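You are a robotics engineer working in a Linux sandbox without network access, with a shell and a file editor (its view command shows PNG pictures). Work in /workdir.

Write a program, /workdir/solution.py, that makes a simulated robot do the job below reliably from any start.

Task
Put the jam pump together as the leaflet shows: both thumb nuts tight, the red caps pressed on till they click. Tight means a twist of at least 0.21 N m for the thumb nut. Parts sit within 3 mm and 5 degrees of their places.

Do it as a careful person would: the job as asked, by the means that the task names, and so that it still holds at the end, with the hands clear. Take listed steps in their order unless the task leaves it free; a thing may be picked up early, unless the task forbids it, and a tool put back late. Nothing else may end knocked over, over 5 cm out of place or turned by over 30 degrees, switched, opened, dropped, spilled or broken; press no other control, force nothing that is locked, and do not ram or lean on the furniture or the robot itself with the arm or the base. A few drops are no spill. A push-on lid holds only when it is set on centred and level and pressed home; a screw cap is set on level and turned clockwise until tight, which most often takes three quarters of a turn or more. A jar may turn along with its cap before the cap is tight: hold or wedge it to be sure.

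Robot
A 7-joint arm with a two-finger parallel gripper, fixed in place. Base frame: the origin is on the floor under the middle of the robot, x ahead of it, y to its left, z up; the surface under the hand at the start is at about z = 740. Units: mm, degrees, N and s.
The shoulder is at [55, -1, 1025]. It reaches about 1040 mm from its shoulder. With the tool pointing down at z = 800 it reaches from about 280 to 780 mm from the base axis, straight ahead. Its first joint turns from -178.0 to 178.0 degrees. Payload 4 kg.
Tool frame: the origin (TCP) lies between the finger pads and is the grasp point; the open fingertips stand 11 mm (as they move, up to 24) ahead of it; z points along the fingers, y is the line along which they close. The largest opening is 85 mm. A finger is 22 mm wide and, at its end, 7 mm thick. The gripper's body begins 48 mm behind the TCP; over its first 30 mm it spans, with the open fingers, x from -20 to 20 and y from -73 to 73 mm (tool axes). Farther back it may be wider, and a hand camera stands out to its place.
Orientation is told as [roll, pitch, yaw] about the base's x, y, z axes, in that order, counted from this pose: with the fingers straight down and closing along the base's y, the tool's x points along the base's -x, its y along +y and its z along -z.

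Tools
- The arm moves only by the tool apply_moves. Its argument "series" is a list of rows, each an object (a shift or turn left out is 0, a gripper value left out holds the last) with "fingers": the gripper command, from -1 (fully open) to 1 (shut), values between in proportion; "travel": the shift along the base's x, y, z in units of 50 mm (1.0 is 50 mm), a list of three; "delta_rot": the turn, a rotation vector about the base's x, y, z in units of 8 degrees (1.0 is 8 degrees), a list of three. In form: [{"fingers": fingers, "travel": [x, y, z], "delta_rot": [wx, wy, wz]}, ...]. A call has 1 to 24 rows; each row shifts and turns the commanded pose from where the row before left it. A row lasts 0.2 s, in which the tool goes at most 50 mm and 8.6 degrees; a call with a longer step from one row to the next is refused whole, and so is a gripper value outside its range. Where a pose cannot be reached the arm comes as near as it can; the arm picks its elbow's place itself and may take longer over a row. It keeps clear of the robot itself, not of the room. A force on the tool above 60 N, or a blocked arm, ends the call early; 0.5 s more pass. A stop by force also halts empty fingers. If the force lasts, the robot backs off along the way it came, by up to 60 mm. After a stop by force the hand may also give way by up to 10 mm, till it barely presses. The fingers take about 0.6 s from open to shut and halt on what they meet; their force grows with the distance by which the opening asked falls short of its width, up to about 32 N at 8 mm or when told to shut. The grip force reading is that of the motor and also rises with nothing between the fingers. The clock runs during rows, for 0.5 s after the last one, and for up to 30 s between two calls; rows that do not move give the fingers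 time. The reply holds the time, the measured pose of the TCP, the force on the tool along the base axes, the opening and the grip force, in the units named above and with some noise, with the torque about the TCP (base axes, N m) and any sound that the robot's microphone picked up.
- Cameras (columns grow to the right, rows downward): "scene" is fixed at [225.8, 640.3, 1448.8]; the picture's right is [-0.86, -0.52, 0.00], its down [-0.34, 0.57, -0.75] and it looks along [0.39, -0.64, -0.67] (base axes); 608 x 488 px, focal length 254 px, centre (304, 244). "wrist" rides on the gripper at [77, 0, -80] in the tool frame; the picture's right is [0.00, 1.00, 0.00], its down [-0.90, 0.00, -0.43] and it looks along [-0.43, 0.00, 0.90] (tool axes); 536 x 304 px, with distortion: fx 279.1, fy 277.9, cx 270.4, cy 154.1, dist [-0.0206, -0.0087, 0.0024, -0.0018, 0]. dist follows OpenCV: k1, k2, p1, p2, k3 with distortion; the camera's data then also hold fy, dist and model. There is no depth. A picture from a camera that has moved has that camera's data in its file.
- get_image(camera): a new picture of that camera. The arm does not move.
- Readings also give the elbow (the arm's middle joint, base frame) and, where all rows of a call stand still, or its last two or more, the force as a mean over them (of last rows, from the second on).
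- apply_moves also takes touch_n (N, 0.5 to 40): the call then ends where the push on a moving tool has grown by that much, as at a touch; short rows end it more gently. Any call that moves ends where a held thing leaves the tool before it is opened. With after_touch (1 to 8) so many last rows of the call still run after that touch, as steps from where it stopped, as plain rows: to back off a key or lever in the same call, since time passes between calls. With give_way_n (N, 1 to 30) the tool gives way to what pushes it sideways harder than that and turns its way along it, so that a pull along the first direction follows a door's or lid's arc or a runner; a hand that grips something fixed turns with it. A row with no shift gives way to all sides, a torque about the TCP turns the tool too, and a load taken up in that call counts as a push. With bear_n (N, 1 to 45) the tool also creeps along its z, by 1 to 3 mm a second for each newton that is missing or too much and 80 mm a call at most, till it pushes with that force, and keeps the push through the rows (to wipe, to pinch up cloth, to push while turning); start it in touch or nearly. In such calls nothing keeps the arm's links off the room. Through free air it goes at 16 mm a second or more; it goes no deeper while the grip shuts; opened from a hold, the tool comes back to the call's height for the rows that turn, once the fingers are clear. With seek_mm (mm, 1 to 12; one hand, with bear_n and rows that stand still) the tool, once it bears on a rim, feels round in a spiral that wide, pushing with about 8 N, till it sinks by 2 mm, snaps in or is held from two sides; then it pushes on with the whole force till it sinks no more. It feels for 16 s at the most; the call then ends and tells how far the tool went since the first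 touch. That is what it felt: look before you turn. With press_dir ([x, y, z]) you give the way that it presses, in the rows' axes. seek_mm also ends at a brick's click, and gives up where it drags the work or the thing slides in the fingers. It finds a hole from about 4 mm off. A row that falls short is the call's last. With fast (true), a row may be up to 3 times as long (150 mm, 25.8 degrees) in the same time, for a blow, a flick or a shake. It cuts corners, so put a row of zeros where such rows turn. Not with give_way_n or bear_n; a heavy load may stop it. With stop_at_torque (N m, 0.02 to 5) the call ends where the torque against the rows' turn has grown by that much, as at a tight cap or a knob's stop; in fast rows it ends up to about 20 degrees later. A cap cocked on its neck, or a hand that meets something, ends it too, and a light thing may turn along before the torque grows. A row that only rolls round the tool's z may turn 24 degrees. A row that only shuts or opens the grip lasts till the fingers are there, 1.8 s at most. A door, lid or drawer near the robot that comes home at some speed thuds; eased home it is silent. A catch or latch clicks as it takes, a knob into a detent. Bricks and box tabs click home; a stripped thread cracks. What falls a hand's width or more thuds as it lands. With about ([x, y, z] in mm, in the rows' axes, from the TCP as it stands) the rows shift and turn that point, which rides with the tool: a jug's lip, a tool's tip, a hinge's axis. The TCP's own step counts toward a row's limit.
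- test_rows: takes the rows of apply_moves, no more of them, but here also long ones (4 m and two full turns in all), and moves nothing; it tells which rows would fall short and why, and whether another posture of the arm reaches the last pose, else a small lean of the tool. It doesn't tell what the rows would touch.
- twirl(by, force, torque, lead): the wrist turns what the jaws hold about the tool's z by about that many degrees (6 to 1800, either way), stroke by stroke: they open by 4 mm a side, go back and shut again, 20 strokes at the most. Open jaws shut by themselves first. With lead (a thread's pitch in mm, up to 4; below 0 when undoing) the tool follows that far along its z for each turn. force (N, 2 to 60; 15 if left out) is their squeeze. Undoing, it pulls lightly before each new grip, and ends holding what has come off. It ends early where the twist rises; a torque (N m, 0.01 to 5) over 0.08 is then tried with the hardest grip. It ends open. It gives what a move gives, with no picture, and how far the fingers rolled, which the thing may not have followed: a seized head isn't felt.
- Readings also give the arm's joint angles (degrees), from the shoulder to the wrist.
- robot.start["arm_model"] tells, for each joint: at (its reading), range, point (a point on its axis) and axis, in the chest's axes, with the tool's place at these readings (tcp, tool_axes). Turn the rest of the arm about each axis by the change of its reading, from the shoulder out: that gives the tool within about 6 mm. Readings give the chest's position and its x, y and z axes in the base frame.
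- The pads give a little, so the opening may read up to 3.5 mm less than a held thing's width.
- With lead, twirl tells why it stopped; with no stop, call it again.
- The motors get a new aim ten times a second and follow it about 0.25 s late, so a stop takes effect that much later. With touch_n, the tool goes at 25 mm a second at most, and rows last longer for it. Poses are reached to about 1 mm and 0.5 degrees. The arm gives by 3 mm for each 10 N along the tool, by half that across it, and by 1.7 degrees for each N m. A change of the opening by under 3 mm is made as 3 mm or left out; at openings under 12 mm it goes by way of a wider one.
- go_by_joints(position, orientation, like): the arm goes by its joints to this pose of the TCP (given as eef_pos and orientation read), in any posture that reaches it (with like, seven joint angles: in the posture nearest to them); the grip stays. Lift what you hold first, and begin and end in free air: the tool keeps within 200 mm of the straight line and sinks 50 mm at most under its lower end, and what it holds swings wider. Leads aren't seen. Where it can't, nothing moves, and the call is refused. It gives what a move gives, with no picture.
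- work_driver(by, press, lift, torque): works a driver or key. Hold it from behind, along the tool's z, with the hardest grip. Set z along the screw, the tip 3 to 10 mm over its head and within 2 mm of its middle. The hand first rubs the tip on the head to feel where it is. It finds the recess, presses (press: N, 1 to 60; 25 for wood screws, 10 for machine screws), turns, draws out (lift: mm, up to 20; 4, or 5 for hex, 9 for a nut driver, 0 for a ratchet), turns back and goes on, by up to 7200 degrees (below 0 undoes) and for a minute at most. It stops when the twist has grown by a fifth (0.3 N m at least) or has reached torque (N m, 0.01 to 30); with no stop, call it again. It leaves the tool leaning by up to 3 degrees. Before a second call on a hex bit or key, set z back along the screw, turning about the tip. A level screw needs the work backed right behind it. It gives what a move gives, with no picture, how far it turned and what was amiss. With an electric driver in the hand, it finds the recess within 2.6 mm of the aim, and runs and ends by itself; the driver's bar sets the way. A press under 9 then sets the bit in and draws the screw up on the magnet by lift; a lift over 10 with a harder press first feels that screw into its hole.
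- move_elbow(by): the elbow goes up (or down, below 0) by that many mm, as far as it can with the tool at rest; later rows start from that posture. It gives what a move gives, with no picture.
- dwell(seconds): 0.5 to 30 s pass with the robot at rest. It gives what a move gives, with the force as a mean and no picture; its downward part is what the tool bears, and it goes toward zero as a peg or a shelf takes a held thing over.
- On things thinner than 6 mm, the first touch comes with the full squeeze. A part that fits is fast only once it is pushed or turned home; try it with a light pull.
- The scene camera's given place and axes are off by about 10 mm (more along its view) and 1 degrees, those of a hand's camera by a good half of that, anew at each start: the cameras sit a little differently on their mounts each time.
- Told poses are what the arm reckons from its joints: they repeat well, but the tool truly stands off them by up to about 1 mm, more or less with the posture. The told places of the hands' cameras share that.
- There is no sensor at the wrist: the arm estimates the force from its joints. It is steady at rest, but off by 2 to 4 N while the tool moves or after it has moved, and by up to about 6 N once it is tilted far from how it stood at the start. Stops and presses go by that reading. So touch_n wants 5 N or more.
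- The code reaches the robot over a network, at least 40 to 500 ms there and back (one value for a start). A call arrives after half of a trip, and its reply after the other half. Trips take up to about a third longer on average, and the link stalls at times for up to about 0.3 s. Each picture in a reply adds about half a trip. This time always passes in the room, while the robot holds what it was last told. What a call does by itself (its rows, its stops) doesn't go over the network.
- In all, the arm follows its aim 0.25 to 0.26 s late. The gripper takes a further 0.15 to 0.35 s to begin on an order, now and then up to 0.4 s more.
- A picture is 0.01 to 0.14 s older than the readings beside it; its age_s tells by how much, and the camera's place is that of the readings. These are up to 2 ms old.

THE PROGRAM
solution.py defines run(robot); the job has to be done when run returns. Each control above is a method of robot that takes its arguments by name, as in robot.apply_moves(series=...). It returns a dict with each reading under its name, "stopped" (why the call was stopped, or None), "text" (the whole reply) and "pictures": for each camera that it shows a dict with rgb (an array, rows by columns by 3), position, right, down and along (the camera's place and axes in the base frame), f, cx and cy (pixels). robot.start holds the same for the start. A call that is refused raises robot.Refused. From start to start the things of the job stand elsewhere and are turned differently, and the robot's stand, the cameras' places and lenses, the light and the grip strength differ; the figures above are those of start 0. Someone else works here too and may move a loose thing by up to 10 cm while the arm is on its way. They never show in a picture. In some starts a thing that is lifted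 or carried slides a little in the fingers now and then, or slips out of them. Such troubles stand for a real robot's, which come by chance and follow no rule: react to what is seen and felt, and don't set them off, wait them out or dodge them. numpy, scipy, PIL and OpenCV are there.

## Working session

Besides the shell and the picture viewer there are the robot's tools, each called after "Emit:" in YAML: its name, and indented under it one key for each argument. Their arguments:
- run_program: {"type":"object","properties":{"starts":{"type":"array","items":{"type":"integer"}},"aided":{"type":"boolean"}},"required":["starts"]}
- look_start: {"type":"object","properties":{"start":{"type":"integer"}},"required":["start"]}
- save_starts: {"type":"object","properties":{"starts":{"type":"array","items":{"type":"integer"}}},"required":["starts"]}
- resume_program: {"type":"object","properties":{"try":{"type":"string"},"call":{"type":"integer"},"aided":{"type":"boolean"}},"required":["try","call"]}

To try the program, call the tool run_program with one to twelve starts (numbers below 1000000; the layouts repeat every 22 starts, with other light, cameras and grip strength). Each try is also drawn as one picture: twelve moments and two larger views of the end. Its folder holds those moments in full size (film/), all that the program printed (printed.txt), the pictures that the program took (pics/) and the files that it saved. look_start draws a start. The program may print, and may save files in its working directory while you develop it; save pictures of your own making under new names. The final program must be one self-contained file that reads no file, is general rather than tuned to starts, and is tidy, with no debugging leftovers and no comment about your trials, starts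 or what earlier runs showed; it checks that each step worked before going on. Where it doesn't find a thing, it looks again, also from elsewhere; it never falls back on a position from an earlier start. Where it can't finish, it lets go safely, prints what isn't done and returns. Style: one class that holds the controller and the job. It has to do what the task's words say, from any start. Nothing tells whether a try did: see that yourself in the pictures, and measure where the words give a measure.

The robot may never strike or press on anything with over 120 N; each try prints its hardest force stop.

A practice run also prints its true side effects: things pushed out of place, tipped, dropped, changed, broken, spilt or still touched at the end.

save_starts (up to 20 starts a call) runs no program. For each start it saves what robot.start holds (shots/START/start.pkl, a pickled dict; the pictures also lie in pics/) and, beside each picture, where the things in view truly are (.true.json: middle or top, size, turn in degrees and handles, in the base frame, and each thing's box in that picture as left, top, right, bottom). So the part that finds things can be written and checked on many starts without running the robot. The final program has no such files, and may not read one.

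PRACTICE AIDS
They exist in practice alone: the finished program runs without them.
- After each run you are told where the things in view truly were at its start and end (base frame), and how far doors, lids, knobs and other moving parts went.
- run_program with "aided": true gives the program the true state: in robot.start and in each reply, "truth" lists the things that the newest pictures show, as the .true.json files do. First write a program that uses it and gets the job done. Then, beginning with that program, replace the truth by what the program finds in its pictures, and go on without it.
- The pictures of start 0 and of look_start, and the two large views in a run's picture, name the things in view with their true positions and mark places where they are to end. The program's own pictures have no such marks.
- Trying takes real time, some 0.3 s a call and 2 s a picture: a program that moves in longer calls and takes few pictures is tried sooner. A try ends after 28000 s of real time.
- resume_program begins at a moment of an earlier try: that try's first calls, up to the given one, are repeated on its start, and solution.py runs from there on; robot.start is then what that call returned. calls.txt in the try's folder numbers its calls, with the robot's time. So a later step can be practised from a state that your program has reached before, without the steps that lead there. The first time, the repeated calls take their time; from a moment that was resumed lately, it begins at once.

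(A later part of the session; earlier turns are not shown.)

View /workdir/dev/w_a.png

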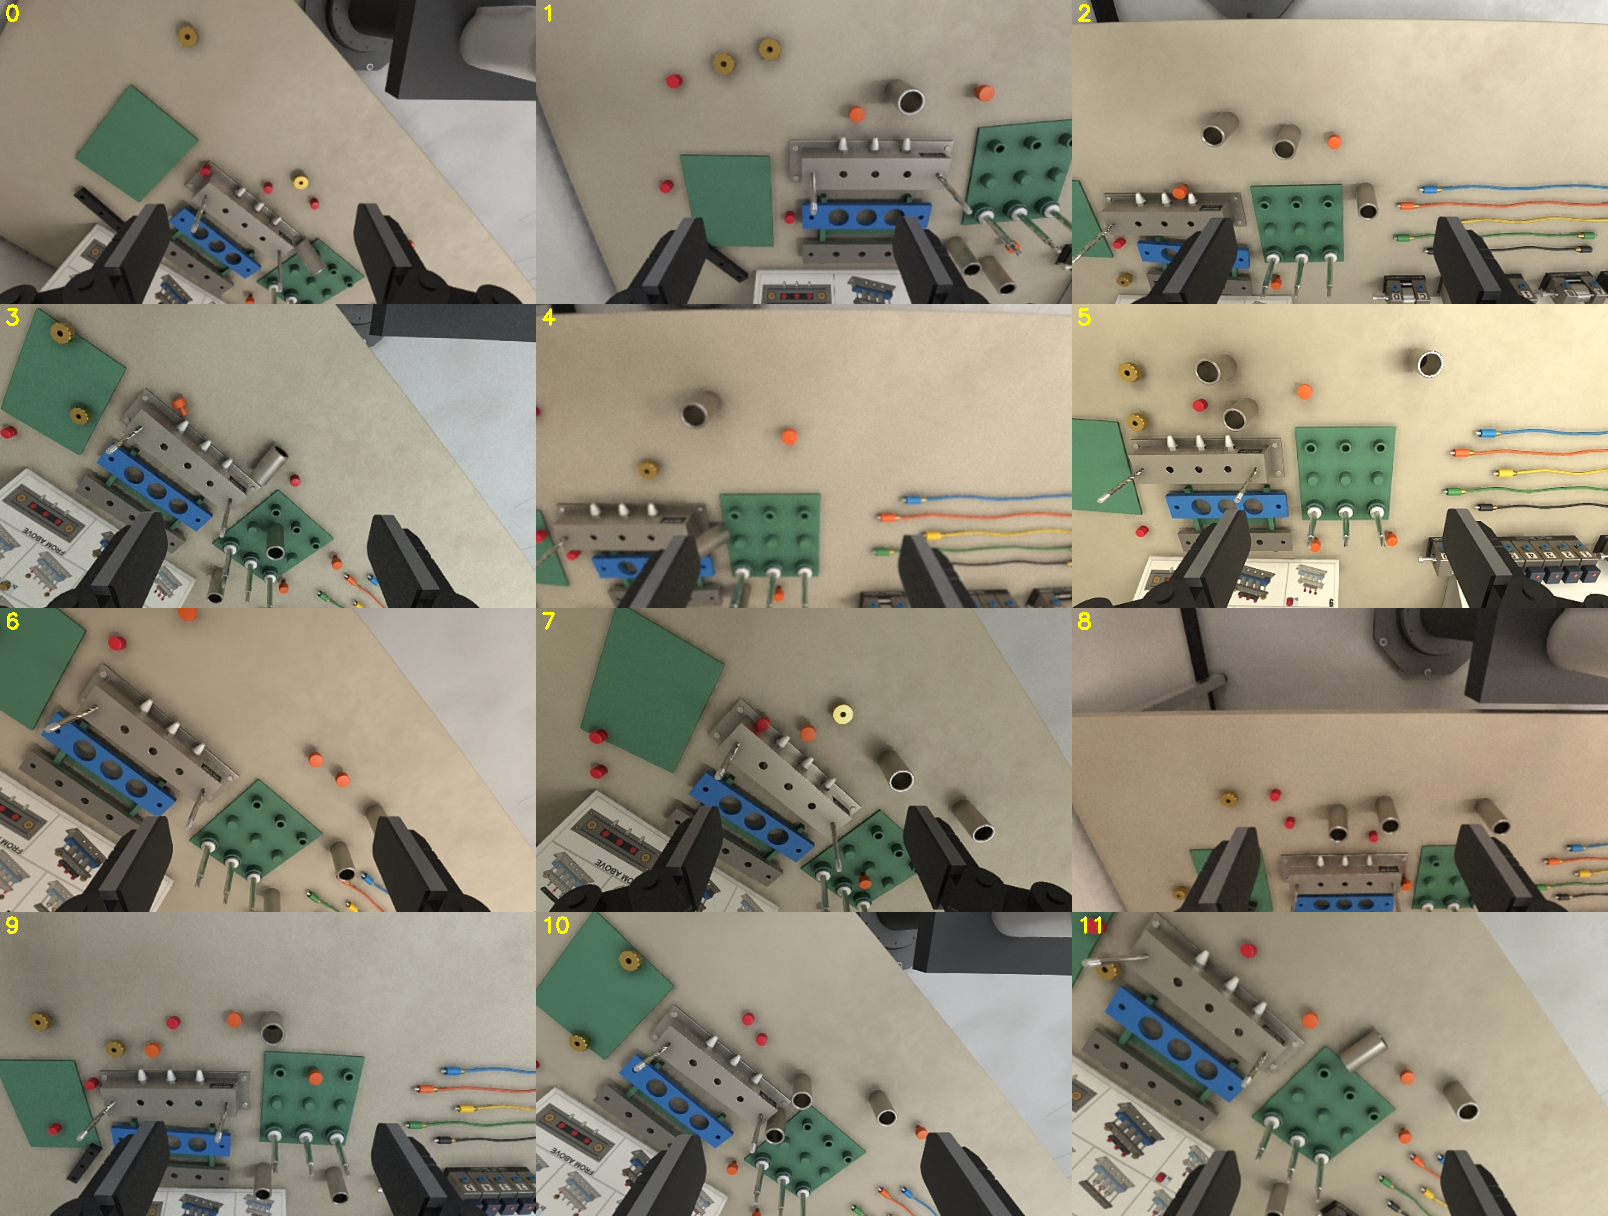

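```bash
cd /workdir && sed -n '119,500p' dev/list.txt | sed 's/\.0//g; s/ {}//; s/\[23, 23, 28\]//; s/\[36, 36, 70\]//; s/\[19, 19, 17\]//; s/\[30, 30, 20\]//; s/\[128, 24, 12\]//; s/\[228, 52, 10\]//' | grep -v -e piston -e clamp | awk '/^==/{printf "\n%s: ",$2; next}{gsub(/check |thumb |rod | bar| plate/,""); gsub(/ +/," "); printf "%s;",$0}'
```

```text
7:  valve [401, -306, 754] 83 0; valve [702, -196, 760] -32 0; valve [810, -267, 754] 14 0; cylinder [454, -176, 775] -143 0; cylinder [549, -32, 775] 0 0; cylinder [723, -34, 775] -5 0; cap [388, -371, 754] 14 0; cap [408, -621, 754] -11 0; cap [471, -644, 748] -99 0; seat [560, -396, 759] -131 0; nut [155, -565, 750] -33 0; yoke [163, -378, 746] -125 0;
8:  valve [552, -218, 760] 130 0; valve [720, -198, 754] 36 0; valve [722, -55, 754] 46 0; cylinder [358, -274, 775] 164 0; cylinder [366, -78, 775] -45 0; cylinder [375, -363, 775] -115 0; cap [331, -478, 748] -28 0; cap [395, -456, 748] -19 0; cap [433, -292, 748] -96 0; seat [618, -352, 759] -90 0; nut [336, -562, 750] -58 0; yoke [679, -590, 751] -26 5;
9:  valve [383, 264, 754] -134 0; valve [436, 127, 754] 110 0; valve [480, 398, 763] -70 0; cylinder [391, 324, 775] -59 0; cylinder [719, 310, 775] -70 0; cylinder [729, 463, 775] 96 0; cap [393, 163, 748] -78 0; cap [510, -1, 748] -130 0; cap [609, -98, 754] -21 0; seat [631, 132, 759] -94 0; nut [390, -53, 750] 72 0; yoke [705, -70, 750] 140 4;
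10:  valve [469, -94, 754] -19 0; valve [559, -482, 754] -50 0; valve [712, -444, 754] -127 0; cylinder [361, -333, 775] -59 0; cylinder [398, -185, 775] 127 0; cylinder [430, -382, 781] 131 0; cap [237, -422, 748] 174 0; cap [273, -402, 748] 124 0; cap [318, -830, 748] -170 0; seat [398, -565, 759] -139 0; nut [141, -590, 756] 82 0; yoke [-10, -717, 746] -108 0;
11:  valve [432, -270, 754] 25 0; valve [528, -116, 754] -150 0; valve [652, -108, 754] 52 0; cylinder [484, -189, 758] 37 90; cylinder [564, -27, 775] -25 0; cylinder [808, -355, 775] 84 0; cap [240, -339, 748] 175 0; cap [299, -556, 754] -44 0; cap [334, -353, 748] 25 0; seat [478, -478, 759] -135 0; nut [356, -558, 750] -48 0; yoke [201, -515, 749] 33 17;
12:  valve [543, 330, 760] 89 0; valve [586, 386, 760] -157 0; valve [691, 305, 754] 120 0; cylinder [364, 196, 775] 40 0; cylinder [383, 296, 775] -133 0; cylinder [486, 466, 775] -59 0; cap [372, 62, 748] -37 0; cap [401, -265, 748] 143 0; cap [489, -207, 754] 39 0; seat [618, 119, 759] -90 0; nut [753, -121, 750] -34 0; yoke [467, -107, 752] -48 0;
13:  valve [516, 533, 754] 82 0; valve [571, 259, 754] -25 0; valve [699, 346, 754] 27 0; cylinder [348, 115, 775] 165 0; cylinder [413, 468, 781] 126 0; cylinder [422, 205, 775] -16 0; cap [394, -106, 748] 104 0; cap [543, -228, 748] 167 0; cap [674, -37, 754] 137 0; seat [626, 150, 759] -90 0; nut [410, 60, 750] -157 0; yoke [751, -160, 749] -20 3;
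14:  valve [366, -402, 754] 138 0; valve [506, -370, 754] 106 0; valve [534, -571, 754] 77 0; cylinder [297, -726, 775] 87 0; cylinder [422, -706, 775] -173 0; cylinder [423, -539, 781] 96 0; cap [-196, -680, 748] -161 0; cap [-26, -492, 754] 50 0; cap [213, -444, 748] -52 0; seat [120, -632, 759] 177 0; nut [112, -328, 750] 29 0; yoke [-243, -516, 746] -126 0;
15:  valve [292, -226, 754] -164 0; valve [690, -414, 754] -134 0; valve [720, -242, 754] 108 0; cylinder [535, -352, 781] 45 0; cylinder [599, -127, 775] 91 0; cylinder [654, -200, 757] 136 90; cap [79, -589, 748] -47 0; cap [314, -321, 748] -168 0; cap [346, -631, 748] -75 0; seat [441, -513, 759] -139 0; nut [305, -405, 750] -39 0; yoke [322, -732, 751] -169 5;
16:  valve [416, 81, 754] 71 0; valve [678, 262, 754] 106 0; valve [717, 360, 754] -61 0; cylinder [369, 18, 775] 3 0; cylinder [404, 415, 775] 48 0; cylinder [554, 438, 775] -83 0; cap [415, -108, 748] -174 0; cap [517, -172, 754] 148 0; cap [587, -349, 748] 25 0; seat [622, 53, 759] -92 0; nut [399, -62, 750] 27 0; yoke [734, -164, 746] -95 0;
17:  valve [542, 286, 754] -103 0; valve [669, 277, 754] 24 0; valve [845, 203, 754] 44 0; cylinder [407, 10, 775] 136 0; cylinder [481, 132, 775] -127 0; cylinder [650, 15, 757] -2 90; cap [468, -117, 748] 130 0; cap [484, -205, 748] -163 0; cap [788, -393, 748] -42 0; seat [690, -115, 759] -92 0; nut [683, -265, 750] 118 0; yoke [612, -414, 751] -88 5;
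18:  valve [526, 398, 754] -119 0; valve [578, 374, 754] -107 0; valve [714, 315, 754] -13 0; cylinder [387, 268, 775] 141 0; cylinder [426, 123, 757] 86 90; cylinder [589, 171, 764] -17 90; peg board [565, 250, 752] [176, 200, 25] -90 0; cap [375, -51, 748] 43 0; seat [626, 0, 759] -90 0; nut [493, -201, 753] 31 52; nut [703, -352, 750] -137 0; yoke [686, -204, 752] 137 0;
19:  valve [284, -303, 754] -14 0; valve [542, -238, 760] 44 0; valve [635, -408, 754] -119 0; cylinder [588, -457, 775] 80 0; cylinder [631, -187, 757] 121 90; cylinder [715, -442, 775] -49 0; cap [67, -666, 751] 170 23; cap [255, -487, 751] 87 23; cap [296, -599, 749] 45 97; seat [407, -549, 759] -135 0; nut [88, -502, 750] -37 0; yoke [99, -830, 746] 166 0;
20:  valve [561, -165, 751] -123 91; valve [635, -14, 754] 33 0; valve [738, -382, 754] -21 0; cylinder [498, -75, 775] -147 0; cylinder [773, -330, 775] 164 0; cylinder [780, -85, 775] -110 0; cap [308, -365, 748] 44 0; cap [428, -578, 754] -6 0; cap [458, -219, 748] 171 0; seat [549, -407, 759] -135 0; nut [264, -332, 750] 8 0; yoke [193, -613, 746] 102 0;
21:  valve [634, 135, 751] 93 91; valve [753, 172, 754] -102 0; valve [773, 296, 754] 57 0; cylinder [352, 194, 775] -137 0; cylinder [578, 185, 781] -123 0; cylinder [799, 370, 775] 24 0; cap [451, -384, 748] -137 0; cap [493, -359, 748] -163 0; cap [672, -215, 754] 111 0; seat [681, 11, 759] -93 0; nut [443, -254, 750] 34 0; yoke [758, -290, 750] -145 4;
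22:  valve [484, -51, 754] 106 0; valve [671, -407, 754] -43 0; valve [755, -224, 754] 62 0; cylinder [504, -270, 775] -74 50; cylinder [541, -102, 775] 49 0; cylinder [752, -351, 775] -7 0; cap [299, -480, 754] 64 0; cap [343, -360, 748] -65 0; cap [381, -264, 748] -4 0; seat [484, -472, 759] -138 0; nut [59, -482, 750] -23 0; yoke [403, -713, 746] 35 0;
23:  valve [451, -46, 754] -102 0; valve [485, -232, 754] 147 0; valve [750, 94, 754] -101 0; cylinder [454, -171, 775] -155 0; cylinder [758, -10, 775] -110 0; cylinder [811, 73, 775] 77 0; cap [438, -501, 748] 43 0; cap [621, -551, 748] -135 0; cap [688, -337, 748] 0 0; seat [676, -200, 759] -90 0; nut [394, -357, 750] -18 0; yoke [799, -476, 750] 37 4;
44:  valve [484, -51, 754] 106 0; valve [671, -407, 754] -43 0; valve [756, -224, 754] 62 0; cylinder [505, -270, 775] -74 50; cylinder [541, -102, 775] 49 0; cylinder [752, -351, 775] -7 0; cap [299, -479, 754] 64 0; cap [343, -360, 748] -65 0; cap [381, -264, 748] -4 0; seat [484, -472, 759] -138 0; nut [59, -482, 750] -23 0; yoke [403, -712, 746] 35 0;
45:  valve [451, -46, 754] -102 0; valve [485, -232, 754] 147 0; valve [750, 94, 754] -101 0; cylinder [454, -171, 775] -155 0; cylinder [758, -10, 775] -110 0; cylinder [811, 73, 775] 77 0; cap [438, -501, 748] 43 0; cap [688, -337, 748] 0 0; seat [676, -200, 759] -90 0; nut [394, -357, 750] -18 0; nut [413, -422, 750] -29 0; yoke [799, -476, 750] 37 4;
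```

View /workdir/dev/w_b.png

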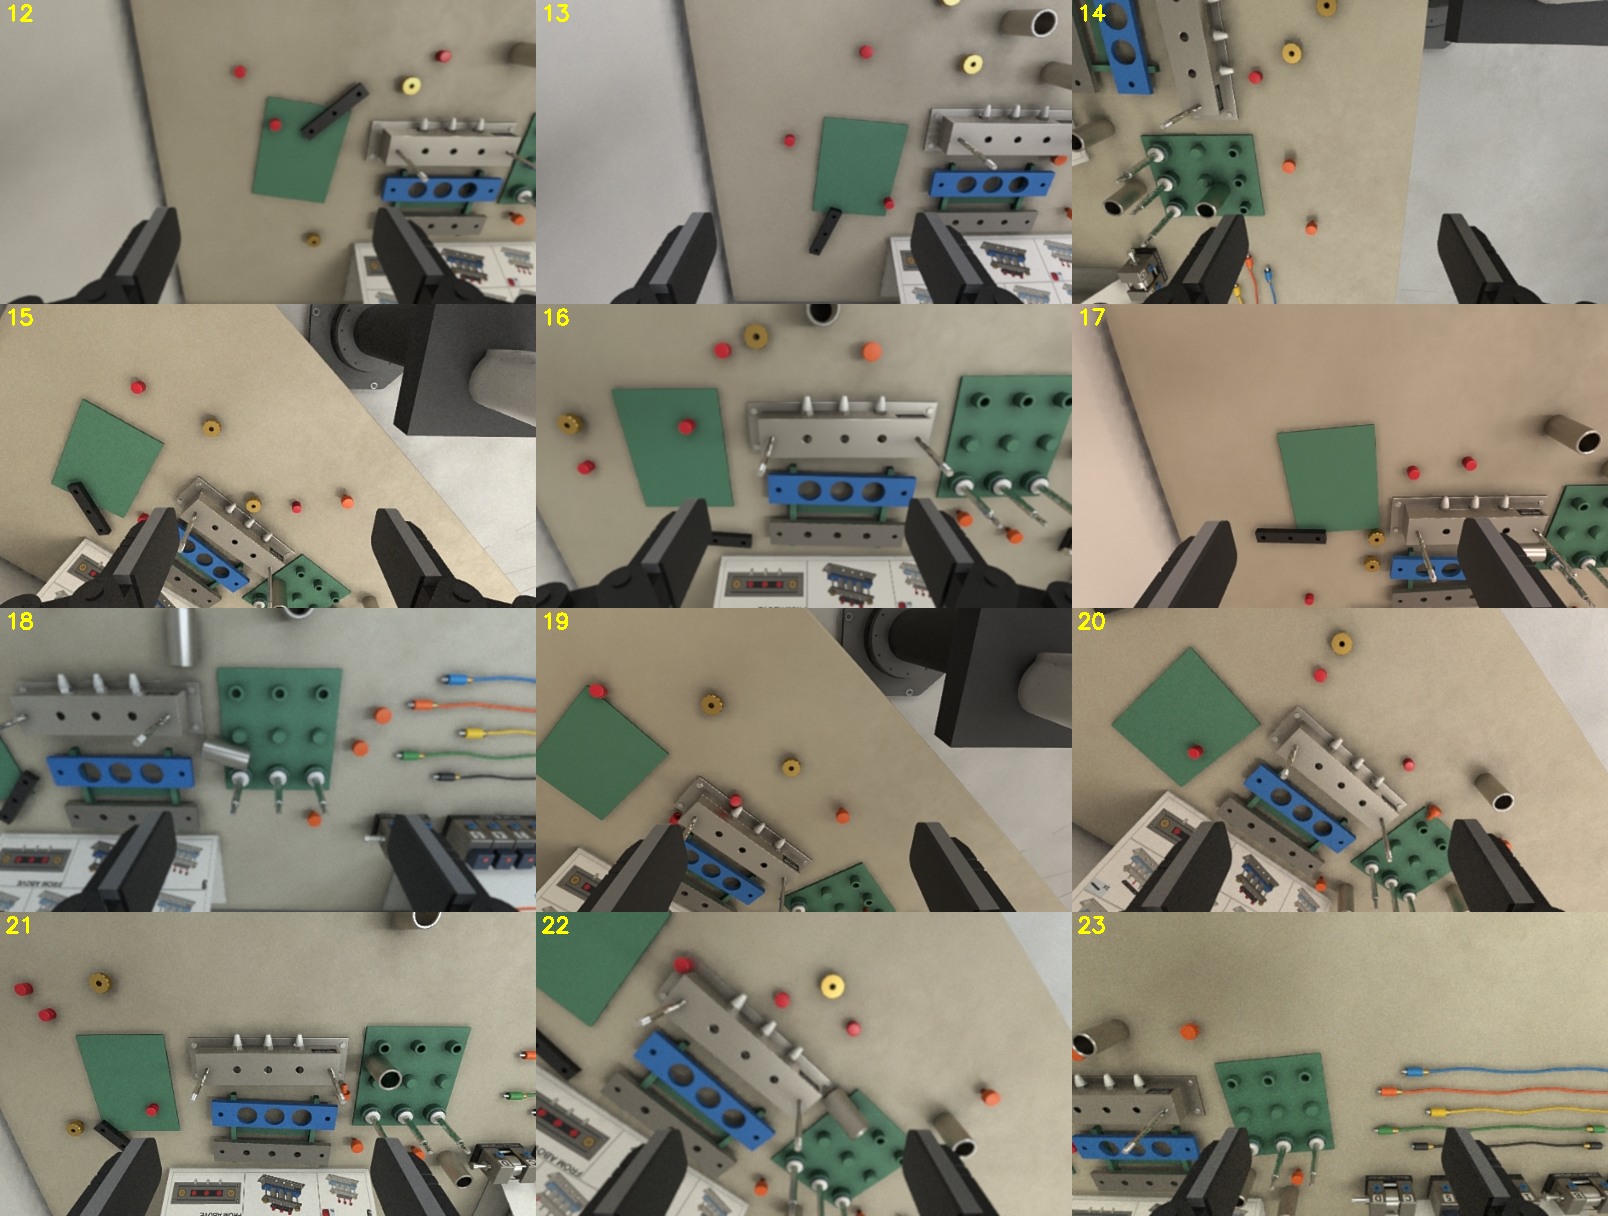

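```bash
cd /workdir && cat > dev/base.py <<'E'
import numpy as np, cv2, pickle, time
from scipy.spatial.transform import Rotation as Rot
R0=np.diag([-1.,1.,-1.])
def ori2R(o): return Rot.from_euler('xyz',o,degrees=True).as_matrix()@R0
def R2ori(R): return Rot.from_matrix(R@R0.T).as_euler('xyz',degrees=True)
class B:
    def __init__(s,robot):
        s.r=robot; s.take(robot.start); s.cp=s.p.copy(); s.cR=s.R.copy(); s.g=-1.; s.n=0
    def take(s,d):
        s.last=d
        if 'eef_pos' in d:
            s.p=np.array(d['eef_pos'],float); s.R=ori2R(d['orientation'])
        return d
    def show(s,tag=''):
        d=s.last
        print(tag,'t',d['t'],d['eef_pos'],d['orientation'],'F',d['force'],'T',d['ft_torque'],'gap',d['finger_gap'],d['gripper_force'],'stop',d['stopped'],{k:v for k,v in d.items() if k not in('t','eef_pos','orientation','force','ft_torque','finger_gap','gripper_force','stopped','text','pictures','truth','elbow','chest position','chest axes','arm_model')})
    def goto(s,p=None,R=None,step=45,rstep=8,hold=0,**kw):
        p=s.p if p is None else np.array(p,float); R=s.R if R is None else R
        while True:
            dp=p-s.p; rv=Rot.from_matrix(R@s.R.T).as_rotvec(degrees=True)
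            n=max(1,int(np.ceil(max(np.linalg.norm(dp)/step,np.linalg.norm(rv)/rstep))))
            m=min(n,24-hold)
            rows=[dict(fingers=s.g,travel=list(dp/n/50),delta_rot=list(rv/n/8)) for i in range(m)]+[dict(fingers=s.g)]*hold
            d=s.take(s.r.apply_moves(series=rows,**kw))
            if m==n or d['stopped']: return d
    def joints(s,p,R,like=None):
        kw={} if like is None else dict(like=list(like))
        return s.take(s.r.go_by_joints(position=[float(x) for x in p],orientation=[float(x) for x in R2ori(R)],**kw))
    def grip(s,g,n=1):
        s.g=g
        return s.take(s.r.apply_moves(series=[dict(fingers=g)]*n))
    def pic(s,name=None,cam='wrist'):
        d=s.r.get_image(camera=cam); P=d['pictures'][cam]
        name=name or f'p{s.n:03d}'; s.n+=1
        pickle.dump(dict(P,p=s.p,R=s.R,truth=d.get('truth'),gap=s.last.get('finger_gap')),open(name+'.pkl','wb'))
        return P
E
cat > dev/e1.py <<'E'
def run(robot):
    b=B(robot)
    b.goto([560,200,1050]); b.show(); print(b.last['text']); print(b.last.keys(), b.last['pictures'].keys())
    print(robot.get_image(camera='wrist').keys())
    for i,(p,o) in enumerate([([600,100,1050],[0,-35,20]),([700,170,1020],[0,-35,20]),([700,40,1020],[0,-35,20]),([700,-60,1020],[0,-35,15])]):
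        b.goto(p,ori2R(o),hold=2); b.show(); b.pic()
    print(b.last.get('truth'))
    import os; print(os.getcwd(), os.listdir('.'))
E
cat dev/base.py dev/e1.py > solution.py
```

```text
(no output)
```

Emit:
run_program:
  starts: [4]
  aided: true

```text
start 4: the program ran to its end; ended at 13 s after 10 calls; force stops 0; side effects: none; picture: runs/004_start4/film.png
truly, at the start (base frame, mm): seat plate middle [619.0, 69.0, 759.0], turned -88.0 degrees; clamp plate middle [707.0, 72.0, 759.0], turned -88.0 degrees; yoke bar middle [711.0, -268.0, 750.0], turned 0.0 degrees; check valve middle [699.0, 306.0, 754.0], turned -4.0 degrees; cylinder middle [702.0, 229.0, 775.0], turned 151.0 degrees; piston middle [631.0, 360.0, 802.0], turned -90.0 degrees; check valve middle [351.0, 338.0, 754.0], turned -102.0 degrees; cylinder middle [542.0, 191.0, 778.0], turned -115.0 degrees; piston middle [631.0, 300.0, 802.0], turned -90.0 degrees; check valve middle [788.0, 326.0, 754.0], turned 110.0 degrees; cylinder middle [304.0, 220.0, 775.0], turned -69.0 degrees; piston middle [631.0, 240.0, 802.0], turned -90.0 degrees; rod cap middle [550.0, -135.0, 754.0], turned -10.0 degrees; rod cap middle [313.0, -55.0, 748.0], turned 158.0 degrees; rod cap middle [600.0, -92.0, 748.0], turned 128.0 degrees; thumb nut middle [411.0, 109.0, 750.0], turned 150.0 degrees
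truly, at the end (base frame, mm): seat plate middle [619.0, 69.0, 759.0], turned -88.0 degrees; clamp plate middle [707.0, 72.0, 759.0], turned -88.0 degrees; yoke bar middle [711.0, -268.0, 750.0], turned 0.0 degrees; check valve middle [699.0, 306.0, 754.0], turned -4.0 degrees; cylinder middle [702.0, 229.0, 775.0], turned 151.0 degrees; piston middle [631.0, 360.0, 802.0], turned -90.0 degrees; check valve middle [351.0, 338.0, 754.0], turned -102.0 degrees; cylinder middle [542.0, 191.0, 778.0], turned -115.0 degrees; piston middle [631.0, 300.0, 802.0], turned -90.0 degrees; check valve middle [788.0, 326.0, 754.0], turned 110.0 degrees; cylinder middle [304.0, 220.0, 775.0], turned -69.0 degrees; piston middle [631.0, 240.0, 802.0], turned -90.0 degrees; rod cap middle [550.0, -135.0, 754.0], turned -10.0 degrees; rod cap middle [313.0, -55.0, 748.0], turned 158.0 degrees; rod cap middle [600.0, -92.0, 748.0], turned 128.0 degrees; thumb nut middle [411.0, 109.0, 750.0], turned 150.0 degrees
mean force': [-0.64, 2.85, 1.45], 'joint angles': [-49.7, 45.7, -71.1, 84.9, 50.3, 45.8, 168.8], "joints allow a turn about the tool's z of": [360.0, -10.0]}
[{'name': 'seat plate', 'centre': [619.0, 69.0, 759.0], 'size': [228.0, 52.0, 10.0], 'yaw': -88.0, 'tilt': 0, 'foot_top_z': [754.0, 764.0]}, {'name': 'clamp plate', 'centre': [707.0, 72.0, 759.0], 'size': [228.0, 48.0, 10.0], 'yaw': -88.0, 'tilt': 0, 'foot_top_z': [754.0, 764.0]}, {'name': 'yoke bar', 'centre': [711.0, -268.0, 750.0], 'size': [128.0, 24.0, 12.0], 'yaw': 0.0, 'tilt': 4, 'foot_top_z': [740.0, 761.0]}, {'name': 'check valve', 'centre': [699.0, 306.0, 754.0], 'size': [23.0, 23.0, 28.0], 'yaw': -4.0, 'tilt': 0, 'foot_top_z': [740.0, 768.0]}, {'name': 'cylinder', 'centre': [702.0, 229.0, 775.0], 'size': [36.0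, 36.0, 70.0], 'yaw': 151.0, 'tilt': 0, 'foot_top_z': [740.0, 810.0]}, {'name': 'piston', 'centre': [631.0, 360.0, 802.0], 'size': [27.0, 27.0, 113.0], 'yaw': -90.0, 'tilt': 0, 'foot_top_z': [746.0, 859.0]}, {'name': 'check valve', 'centre': [351.0, 338.0, 754.0], 'size': [23.0, 23.0, 28.0], 'yaw': -102.0, 'tilt': 0, 'foot_top_z': [740.0, 768.0]}, {'name': 'cylinder', 'centre': [542.0, 191.0, 778.0], 'size': [36.0, 36.0, 70.0], 'yaw': -115.0, 'tilt': 35, 'foot_top_z': [737.0, 819.0]}, {'name': 'piston', 'centre': [631.0, 300.0, 802.0], 'size': [27.0, 27.0, 113.0], 'yaw': -90.0, 'tilt': 0, 'foot_top_z': [746.0, 859.0]}, {'name': 'check valve', 'centre': [788.0, 326.0, 754.0], 'size': [23.0, 23.0, 28.0], 'yaw': 110.0, 'tilt': 0, 'foot_top_z': [740.0, 768.0]}, {'name': 'cylinder', 'centre': [304.0, 220.0, 775.0], 'size': [36.0, 36.0, 70.0], 'yaw': -69.0, 'tilt': 0, 'foot_top_z': [740.0, 810.0]}, {'name': 'piston', 'centre': [631.0, 240.0, 802.0], 'size': [27.0, 27.0, 113.0], 'yaw': -90.0, 'tilt': 0, 'foot_top_z': [746.0, 859.0]}, {'name': 'rod cap', 'centre': [550.0, -135.0, 754.0], 'size': [19.0, 19.0, 17.0], 'yaw': -10.0, 'tilt': 0, 'foot_top_z': [746.0, 763.0]}, {'name': 'rod cap', 'centre': [313.0, -55.0, 748.0], 'size': [19.0, 19.0, 17.0], 'yaw': 158.0, 'tilt': 0, 'foot_top_z': [740.0, 757.0]}, {'name': 'rod cap', 'centre': [600.0, -92.0, 748.0], 'size': [19.0, 19.0, 17.0], 'yaw': 128.0, 'tilt': 0, 'foot_top_z': [740.0, 757.0]}, {'name': 'thumb nut', 'centre': [411.0, 109.0, 750.0], 'size': [30.0, 30.0, 20.0], 'yaw': 150.0, 'tilt': 0, 'foot_top_z': [740.0, 760.0]}]
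/workdir/runs/004_start4 ['.link', 'solution.py', 'p002.pkl', 'p003.pkl', 'p000.pkl', 'printed.txt', 'p001.pkl', 'pics']
```

```bash
cd /workdir && cut -c1-600 runs/004_start4/printed.txt | head -30; ls -R runs/004_start4; cat runs/004_start4/calls.txt | cut -c1-200
cat > dev/show.py <<'E'
import sys,pickle,cv2,numpy as np
# show.py out cols scale rot files...
out,cols,sc,rot=sys.argv[1],int(sys.argv[2]),float(sys.argv[3]),int(sys.argv[4])
ims=[]
for f in sys.argv[5:]:
    im=pickle.load(open(f,'rb'))['rgb'][:,:,::-1] if f.endswith('pkl') else cv2.imread(f)
    if rot: im=im[::-1,::-1]
    im=cv2.resize(im,None,fx=sc,fy=sc,interpolation=cv2.INTER_CUBIC if sc>1 else cv2.INTER_AREA).copy()
    cv2.putText(im,f.split('/')[-1][:-4],(3,12),0,0.45,(0,255,255),1)
    ims.append(im)
while len(ims)%cols: ims.append(ims[0]*0)
cv2.imwrite(out,np.vstack([np.hstack(ims[i:i+cols]) for i in range(0,len(ims),cols)]))
E
python3 dev/show.py dev/v.png 2 1.7 1 runs/004_start4/p00*.pkl
```

```text
 t 3.0 [559.6, 200.7, 1049.9] [0.1, 0.1, 0.0] F [1.4, -0.5, 0.7] T [-0.06, 0.35, -0.11] gap 85.1 0.1 stop None {'joint angles': [24.7, 32.2, 5.8, 61.7, -3.2, 86.3, 160.4], "joints allow a turn about the tool's z of": [360.0, -20.0]}
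t: 3.0
eef_pos: [559.6, 200.7, 1049.9]
orientation: [0.1, 0.1, 0.0]
force: [1.4, -0.5, 0.7]
ft_torque: [-0.06, 0.35, -0.11]
finger_gap: 85.1
gripper_force: 0.1
joint angles: [24.7, 32.2, 5.8, 61.7, -3.2, 86.3, 160.4]
elbow: [267.0, 89.1, 1380.0]
joints allow a turn about the tool's z of: [360.0, -20.0]
chest position: [0.1, -0.1, 1024.9]
chest axes: [[1.0, 0.0, 0.0], [0.0, 1.0, 0.0], [0.0, 0.0, 1.0]]
dict_keys(['stopped', 'text', 't', 'eef_pos', 'orientation', 'force', 'ft_torque', 'finger_gap', 'gripper_force', 'joint angles', 'elbow', "joints allow a turn about the tool's z of", 'chest position', 'chest axes', 'truth', 'pictures']) dict_keys([])
dict_keys(['stopped', 'text', 'taken', 'truth', 'pictures'])
 t 6.7 [600.7, 98.9, 1049.7] [-0.3, -34.9, 20.0] F [1.1, 2.7, 2.0] T [-0.27, 0.31, -0.18] gap 85.1 0.1 stop None {'mean force': [-0.34, 2.27, 1.76], 'joint angles': [-32.2, 19.0, -50.0, 101.2, 18.8, 32.3, 175.4], "joints allow a turn about the tool's z of": [360.0, -40.0]}
 t 8.7 [699.7, 170.4, 1019.3] [0.3, -35.0, 19.8] F [-1.0, 4.2, 1.6] T [-0.32, -0.2, -0.41] gap 85.1 0.0 stop None {'mean force': [0.12, 3.34, 1.13], 'joint angles': [-13.3, 34.7, -43.8, 84.3, 37.2, 37.2, 158.7], "joints allow a turn about the tool's z of": [360.0, -30.0]}
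 t 10.7 [699.9, 40.1, 1019.8] [0.3, -35.1, 19.8] F [0.8, 3.1, 1.1] T [-0.36, 0.07, -0.01] gap 85.1 0.0 stop None {'mean force': [-0.41, 2.44, 1.56], 'joint angles': [-38.0, 40.8, -63.2, 86.4, 44.3, 41.2, 167.2], "joints allow a turn about the tool's z of": [360.0, -20.0]}
 t 12.7 [700.0, -60.7, 1020.6] [-0.4, -35.0, 15.4] F [-1.2, 3.6, 2.0] T [-0.31, -0.13, -0.44] gap 85.1 0.1 stop None {'mean force': [-0.64, 2.85, 1.45], 'joint angles': [-49.7, 45.7, -71.1, 84.9, 50.3, 45.8, 168.8], "joints allow a turn about the tool's z of": [360.0, -10.0]}
[{'name': 'seat plate', 'centre': [619.0, 69.0, 759.0], 'size': [228.0, 52.0, 10.0], 'yaw': -88.0, 'tilt': 0, 'foot_top_z': [754.0, 764.0]}, {'name': 'clamp plate', 'centre': [707.0, 72.0, 759.0], 'size': [228.0, 48.0, 10.0], 'yaw': -88.0, 'tilt': 0, 'foot_top_z': [754.0, 764.0]}, {'name': 'yoke bar', 'centre': [711.0, -268.0, 750.0], 'size': [128.0, 24.0, 12.0], 'yaw': 0.0, 'tilt': 4, 'foot_top_z': [740.0, 761.0]}, {'name': 'check valve', 'centre': [699.0, 306.0, 754.0], 'size': [23.0, 23.0, 28.0], 'yaw': -4.0, 'tilt': 0, 'foot_top_z': [740.0, 768.0]}, {'name': 'cylinder', 'centre': [702.0, 2
/workdir/runs/004_start4 ['.link', 'solution.py', 'p002.pkl', 'p003.pkl', 'p000.pkl', 'printed.txt', 'p001.pkl', 'pics']
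runs/004_start4:
calls.txt
film
film.png
p000.pkl
p001.pkl
p002.pkl
p003.pkl
pics
printed.txt
solution.py

runs/004_start4/film:
00_0s.png
01_0s.png
02_7s.png
03_7s.png
04_7s.png
05_7s.png
06_13s.png
07_13s.png
08_13s.png
09_13s.png
10_13s.png
11_13s.png

runs/004_start4/pics:
000_scene.json
000_scene.png
000_wrist.json
000_wrist.png
002_wrist.json
002_wrist.png
005_wrist.json
005_wrist.png
007_wrist.json
007_wrist.png
009_wrist.json
009_wrist.png
012_wrist.json
012_wrist.png
1 3.0 s apply_moves
2 3.2 s get_image
3 6.7 s apply_moves
4 6.8 s get_image
5 8.7 s apply_moves
6 8.9 s get_image
7 10.7 s apply_moves
8 10.8 s get_image
9 12.7 s apply_moves
10 12.9 s get_image
```

View /workdir/dev/v.png

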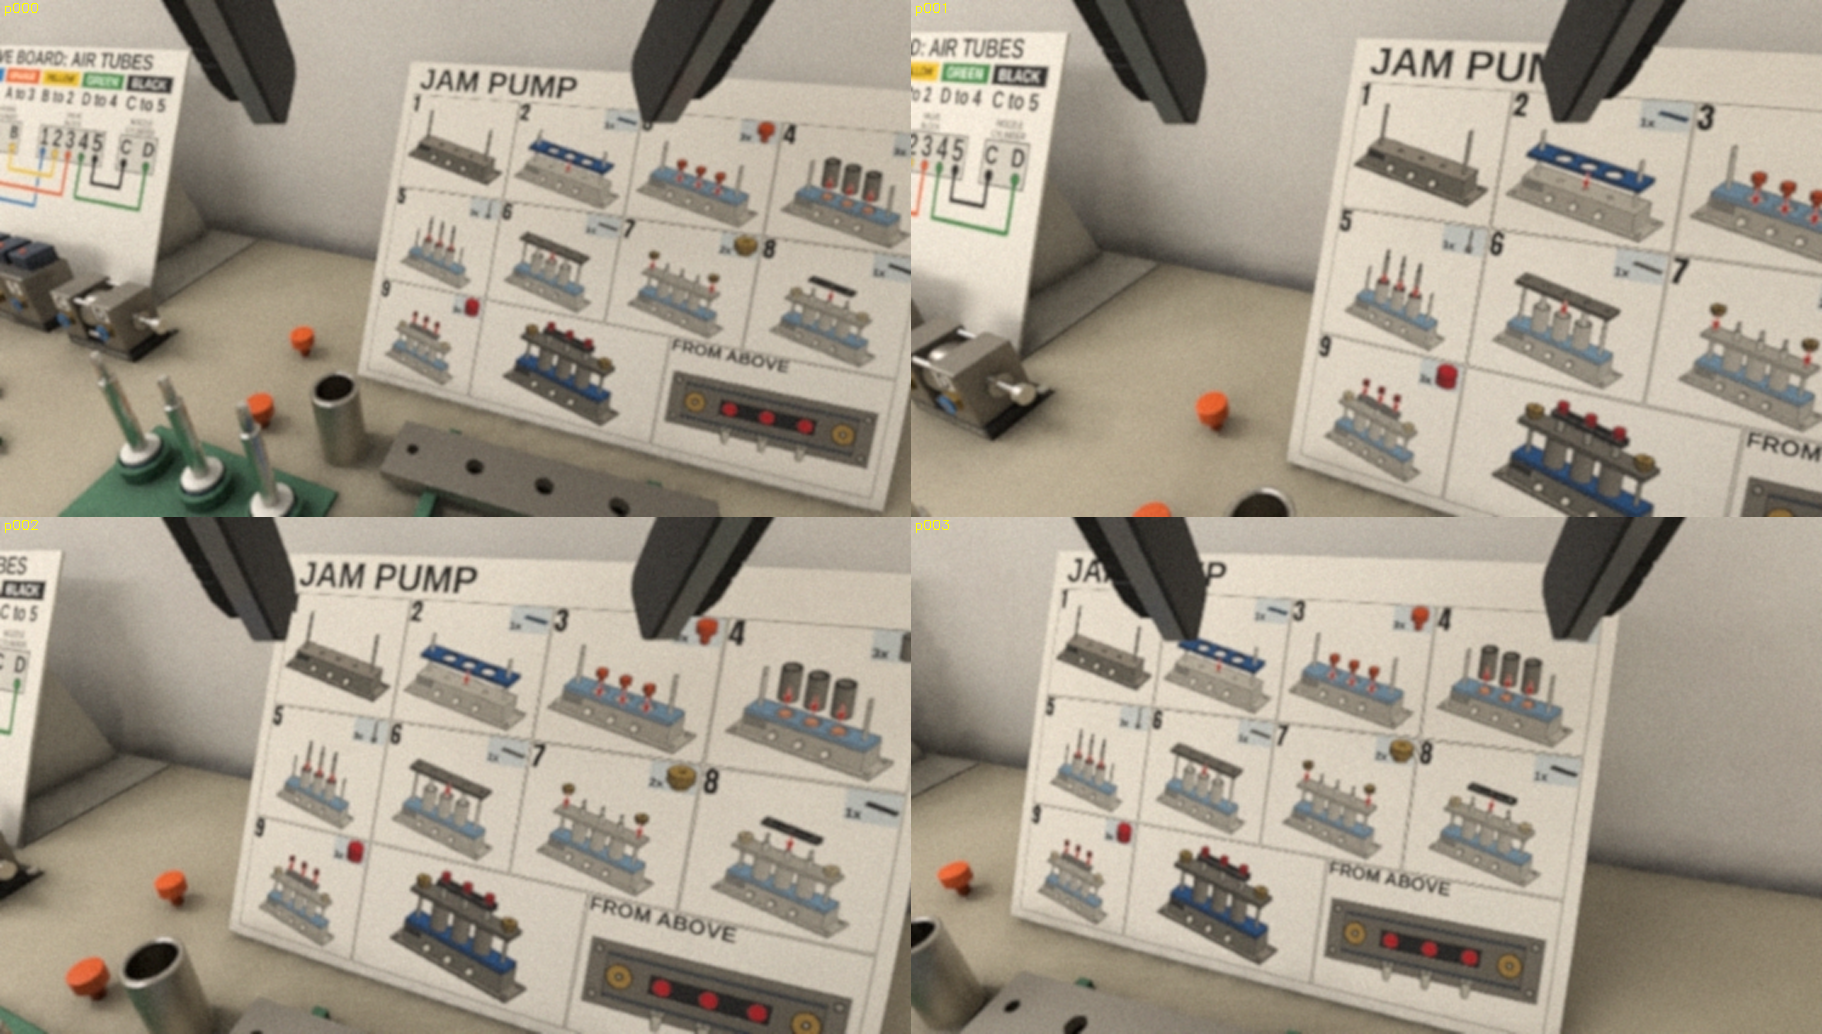

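```bash
cd /workdir && cat > dev/e2.py <<'E'
def toolR(yaw,tilt):
    # tilt>0: camera looks more horizontally
    return Rot.from_euler('z',yaw,degrees=True).as_matrix()@Rot.from_euler('y',-tilt,degrees=True).as_matrix()@R0
def view(target,dist,yaw,tilt):
    R=toolR(yaw,tilt); a=R@np.array([-.43,0,.903]); c=np.array(target)-a*dist
    return c-R@np.array([77,0,-80.]),R
def run(robot):
    b=B(robot)
    b.joints([500,0,1050],toolR(180,0),[0,20,0,80,0,80,0]); b.show()
    base=[570,-76,790]
    L=[(base,400,180,-25),(base,330,130,-10),(base,300,90,0),(base,300,50,0),(base,280,30,10),(base,280,90,25),(base,280,140,20),(base,240,180,-25),(base,260,180,20),(base,280,230,10),(base,280,270,20),(base,280,320,15),(base,300,270,-20),
       ([710,-76,764],250,230,-25),([710,-76,764],250,180,-25),([630,150,790],250,180,-25),([681,150,810],200,120,0),([681,150,810],200,50,20),([681,150,810],170,30,35),([449,86,754],260,60,0),([449,86,754],190,90,0),([403,266,775],200,90,20),([403,266,775],200,180,20),([440,-60,775],280,180,-20),([430,-191,750],230,180,-20),([430,-191,750],170,90,20),([486,-448,750],200,90,0),([486,-448,750],190,130,-25),([628,-459,748],150,130,0)]
    for t,d,y,ti in L:
        p,R=view(t,d,y,ti)
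        if np.linalg.norm(p-b.p)>60 and min(p[2],b.p[2])<930:
            b.goto([b.p[0],b.p[1],max(b.p[2],950)]); b.goto([p[0],p[1],max(p[2],950)],R)
        b.goto(p,R,hold=2); b.show(); b.pic()
E
cat dev/base.py dev/e2.py > solution.py; python3 - <<'E'
exec(open('/workdir/solution.py').read())
base=[570,-76,790]
L=[(base,400,180,-25),(base,330,130,-10),(base,300,90,0),(base,300,50,0),(base,280,30,10),(base,280,90,25),(base,280,140,20),(base,240,180,-25),(base,260,180,20),(base,280,230,10),(base,280,270,20),(base,280,320,15),(base,300,270,-20),
       ([710,-76,764],250,230,-25),([710,-76,764],250,180,-25),([630,150,790],250,180,-25),([681,150,810],200,120,0),([681,150,810],200,50,20),([681,150,810],170,30,35),([449,86,754],260,60,0),([449,86,754],190,90,0),([403,266,775],200,90,20),([403,266,775],200,180,20),([440,-60,775],280,180,-20),([430,-191,750],230,180,-20),([430,-191,750],170,90,20),([486,-448,750],200,90,0),([486,-448,750],190,130,-25),([628,-459,748],150,130,0)]
for l in L: print(view(*l)[0].round(),end='')
E
```

```text
[ 537.  -76. 1085.][ 587.  -96. 1016.][ 570. -128.  981.][ 537. -116.  981.][ 507. -112.  953.][ 570. -188.  928.][ 647. -140.  938.][536. -76. 925.][656. -76. 924.][617. -20. 953.][570.  24. 938.][504. -20. 946.][570. -92. 987.][ 688. -102.  909.][676. -76. 909.][596. 150. 935.][686. 142. 911.][653. 117. 901.][647. 131. 872.][432.  56. 909.][449.  81. 846.][403. 223. 866.][446. 266. 866.][422. -60. 952.][ 407. -191.  877.][ 430. -212.  820.][ 486. -457.  851.][ 464. -422.  835.][ 620. -449.  803.]
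```

Emit:
run_program:
  starts: [5]
  aided: true

```text
start 5: the program ran to its end; ended at 119 s after 91 calls; force stops 0; side effects: none; picture: runs/005_start5/film.png
truly, at the start (base frame, mm): seat plate middle [668.0, -76.0, 759.0], turned -90.0 degrees; clamp plate middle [756.0, -75.0, 759.0], turned -90.0 degrees; yoke bar middle [486.0, -448.0, 749.0], turned -133.0 degrees; check valve middle [449.0, 86.0, 754.0], turned 161.0 degrees; cylinder middle [411.0, -41.0, 775.0], turned -68.0 degrees; piston middle [681.0, 210.0, 802.0], turned -90.0 degrees; check valve middle [767.0, 87.0, 754.0], turned 123.0 degrees; cylinder middle [403.0, 266.0, 775.0], turned 94.0 degrees; piston middle [681.0, 150.0, 802.0], turned -90.0 degrees; check valve middle [753.0, 245.0, 754.0], turned 116.0 degrees; cylinder middle [481.0, -15.0, 775.0], turned 176.0 degrees; piston middle [681.0, 90.0, 802.0], turned -90.0 degrees; rod cap middle [628.0, -459.0, 748.0], turned 63.0 degrees; rod cap middle [740.0, -275.0, 748.0], turned 111.0 degrees; rod cap middle [473.0, -92.0, 748.0], turned -65.0 degrees; thumb nut middle [417.0, -191.0, 750.0], turned -10.0 degrees
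truly, at the end (base frame, mm): seat plate middle [668.0, -76.0, 759.0], turned -90.0 degrees; yoke bar middle [486.0, -448.0, 749.0], turned -133.0 degrees; check valve middle [449.0, 86.0, 754.0], turned 161.0 degrees; cylinder middle [411.0, -41.0, 775.0], turned -68.0 degrees; cylinder middle [481.0, -15.0, 775.0], turned 176.0 degrees; rod cap middle [628.0, -459.0, 748.0], turned 63.0 degrees; rod cap middle [740.0, -275.0, 748.0], turned 111.0 degrees; rod cap middle [473.0, -92.0, 748.0], turned -65.0 degrees; thumb nut middle [417.0, -191.0, 750.0], turned -10.0 degrees; thumb nut middle [500.0, -204.0, 750.0], turned -19.0 degrees; parts board middle [594.0, -331.0, 743.0], turned -95.0 degrees; plate rest middle [712.0, -76.0, 747.0], turned -90.0 degrees
 z of": [120.0, -360.0]}
 t 77.5 [448.9, 80.7, 845.8] [0.0, -0.1, 90.1] F [-0.7, -1.3, -0.3] T [0.27, -0.06, 0.07] gap 85.2 0.0 stop None {'mean force': [-0.13, -1.07, -0.5], 'joint angles': [26.9, 28.5, 21.3, 113.1, -15.5, 41.0, -86.2], "joints allow a turn about the tool's z of": [140.0, -340.0]}
 t 82.2 [403.4, 223.0, 865.5] [0.2, -19.9, 89.7] F [0.5, -1.3, 1.3] T [0.18, -0.01, 0.11] gap 85.2 0.0 stop None {'mean force': [0.38, -1.22, 0.32], 'joint angles': [27.2, 24.5, 11.2, 118.9, -40.5, 38.1, -74.8], "joints allow a turn about the tool's z of": [120.0, -350.0]}
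 t 88.0 [445.9, 265.6, 867.0] [0.3, -20.1, 179.7] F [-0.1, -0.2, 0.8] T [0.0, -0.08, -0.07] gap 85.2 0.1 stop None {'mean force': [-0.04, -0.1, 0.22], 'joint angles': [28.5, 44.3, 0.4, 78.0, -9.8, 75.8, -24.5], "joints allow a turn about the tool's z of": [190.0, -250.0]}
 t 94.4 [420.1, -61.5, 951.5] [-0.2, 20.3, 179.8] F [1.8, -0.9, -2.0] T [0.18, 0.17, 0.22] gap 85.2 0.1 stop None {'mean force': [1.26, -0.66, -2.2], 'joint angles': [-2.6, 2.5, 12.1, 127.8, -11.2, 30.6, 23.1], "joints allow a turn about the tool's z of": [200.0, -150.0]}
 t 98.3 [407.5, -190.2, 878.1] [0.0, 19.8, -179.8] F [0.2, -1.6, 0.1] T [0.21, -0.08, 0.27] gap 85.2 0.0 stop None {'mean force': [0.66, -1.76, -0.63], 'joint angles': [-35.5, 17.5, 3.6, 127.3, -35.3, 23.6, 70.1], "joints allow a turn about the tool's z of": [280.0, -210.0]}
 t 104.4 [429.7, -212.7, 820.2] [0.1, -20.1, 90.1] F [-0.8, -1.5, -0.6] T [0.3, -0.25, 0.04] gap 85.2 0.1 stop None {'mean force': [-0.79, -1.73, -0.86], 'joint angles': [-26.2, 42.4, 23.3, 97.1, -33.1, 63.2, -23.5], "joints allow a turn about the tool's z of": [180.0, -290.0]}
 t 109.6 [486.1, -456.8, 850.5] [0.0, 0.0, 89.8] F [1.2, 0.4, 0.4] T [0.04, 0.03, 0.01] gap 85.2 0.1 stop None {'mean force': [1.01, 0.23, 0.22], 'joint angles': [-34.9, 54.2, 28.4, 60.8, -24.2, 70.2, -29.1], "joints allow a turn about the tool's z of": [160.0, -240.0]}
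 t 112.0 [464.1, -421.2, 834.7] [0.1, 24.9, 130.2] F [0.1, -0.9, 0.3] T [0.23, -0.03, 0.13] gap 85.2 0.1 stop None {'mean force': [0.36, -0.62, 0.28], 'joint angles': [-37.4, 37.5, 11.6, 103.8, -19.2, 15.1, 12.8], "joints allow a turn about the tool's z of": [230.0, -240.0]}
 t 118.8 [620.4, -449.3, 804.0] [-0.2, -0.2, 129.8] F [0.7, 0.4, -1.8] T [-0.04, 0.03, -0.06] gap 85.2 0.0 stop None {'mean force': [0.46, -0.47, -0.93], 'joint angles': [-32.9, 75.4, 40.1, 21.0, -38.8, 88.4, -4.0], "joints allow a turn about the tool's z of": [170.0, -180.0]}
```

```bash
cd /workdir && python3 dev/show.py dev/v.png 3 1.2 1 runs/005_start5/p0{00,02,04,05,07,08,10,11,13,14,15,16}.pkl; python3 dev/show.py dev/v2.png 3 1.2 1 runs/005_start5/p0{17,18,19,20,21,22,23,24,25,26,27,28}.pkl
python3 - <<'E'
import pickle,glob
T={}
for f in glob.glob('/workdir/runs/005_start5/p0*.pkl'):
    for t in pickle.load(open(f,'rb'))['truth']: T[(t['name'],tuple(t['centre']))]=t
for k in sorted(T):
    if k[0] not in('check valve','cylinder','piston','rod cap'): print(T[k])
E
```

```text
{'name': 'clamp plate', 'centre': [756.0, -75.0, 759.0], 'size': [228.0, 48.0, 10.0], 'yaw': -90.0, 'tilt': 0, 'foot_top_z': [754.0, 764.0]}
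{'name': 'seat plate', 'centre': [668.0, -76.0, 759.0], 'size': [228.0, 52.0, 10.0], 'yaw': -90.0, 'tilt': 0, 'foot_top_z': [754.0, 764.0]}
{'name': 'thumb nut', 'centre': [417.0, -191.0, 750.0], 'size': [30.0, 30.0, 20.0], 'yaw': -10.0, 'tilt': 0, 'foot_top_z': [740.0, 760.0]}
{'name': 'thumb nut', 'centre': [500.0, -204.0, 750.0], 'size': [30.0, 30.0, 20.0], 'yaw': -19.0, 'tilt': 0, 'foot_top_z': [740.0, 760.0]}
{'name': 'yoke bar', 'centre': [486.0, -448.0, 749.0], 'size': [128.0, 24.0, 12.0], 'yaw': -133.0, 'tilt': 3, 'foot_top_z': [740.0, 758.0]}
```

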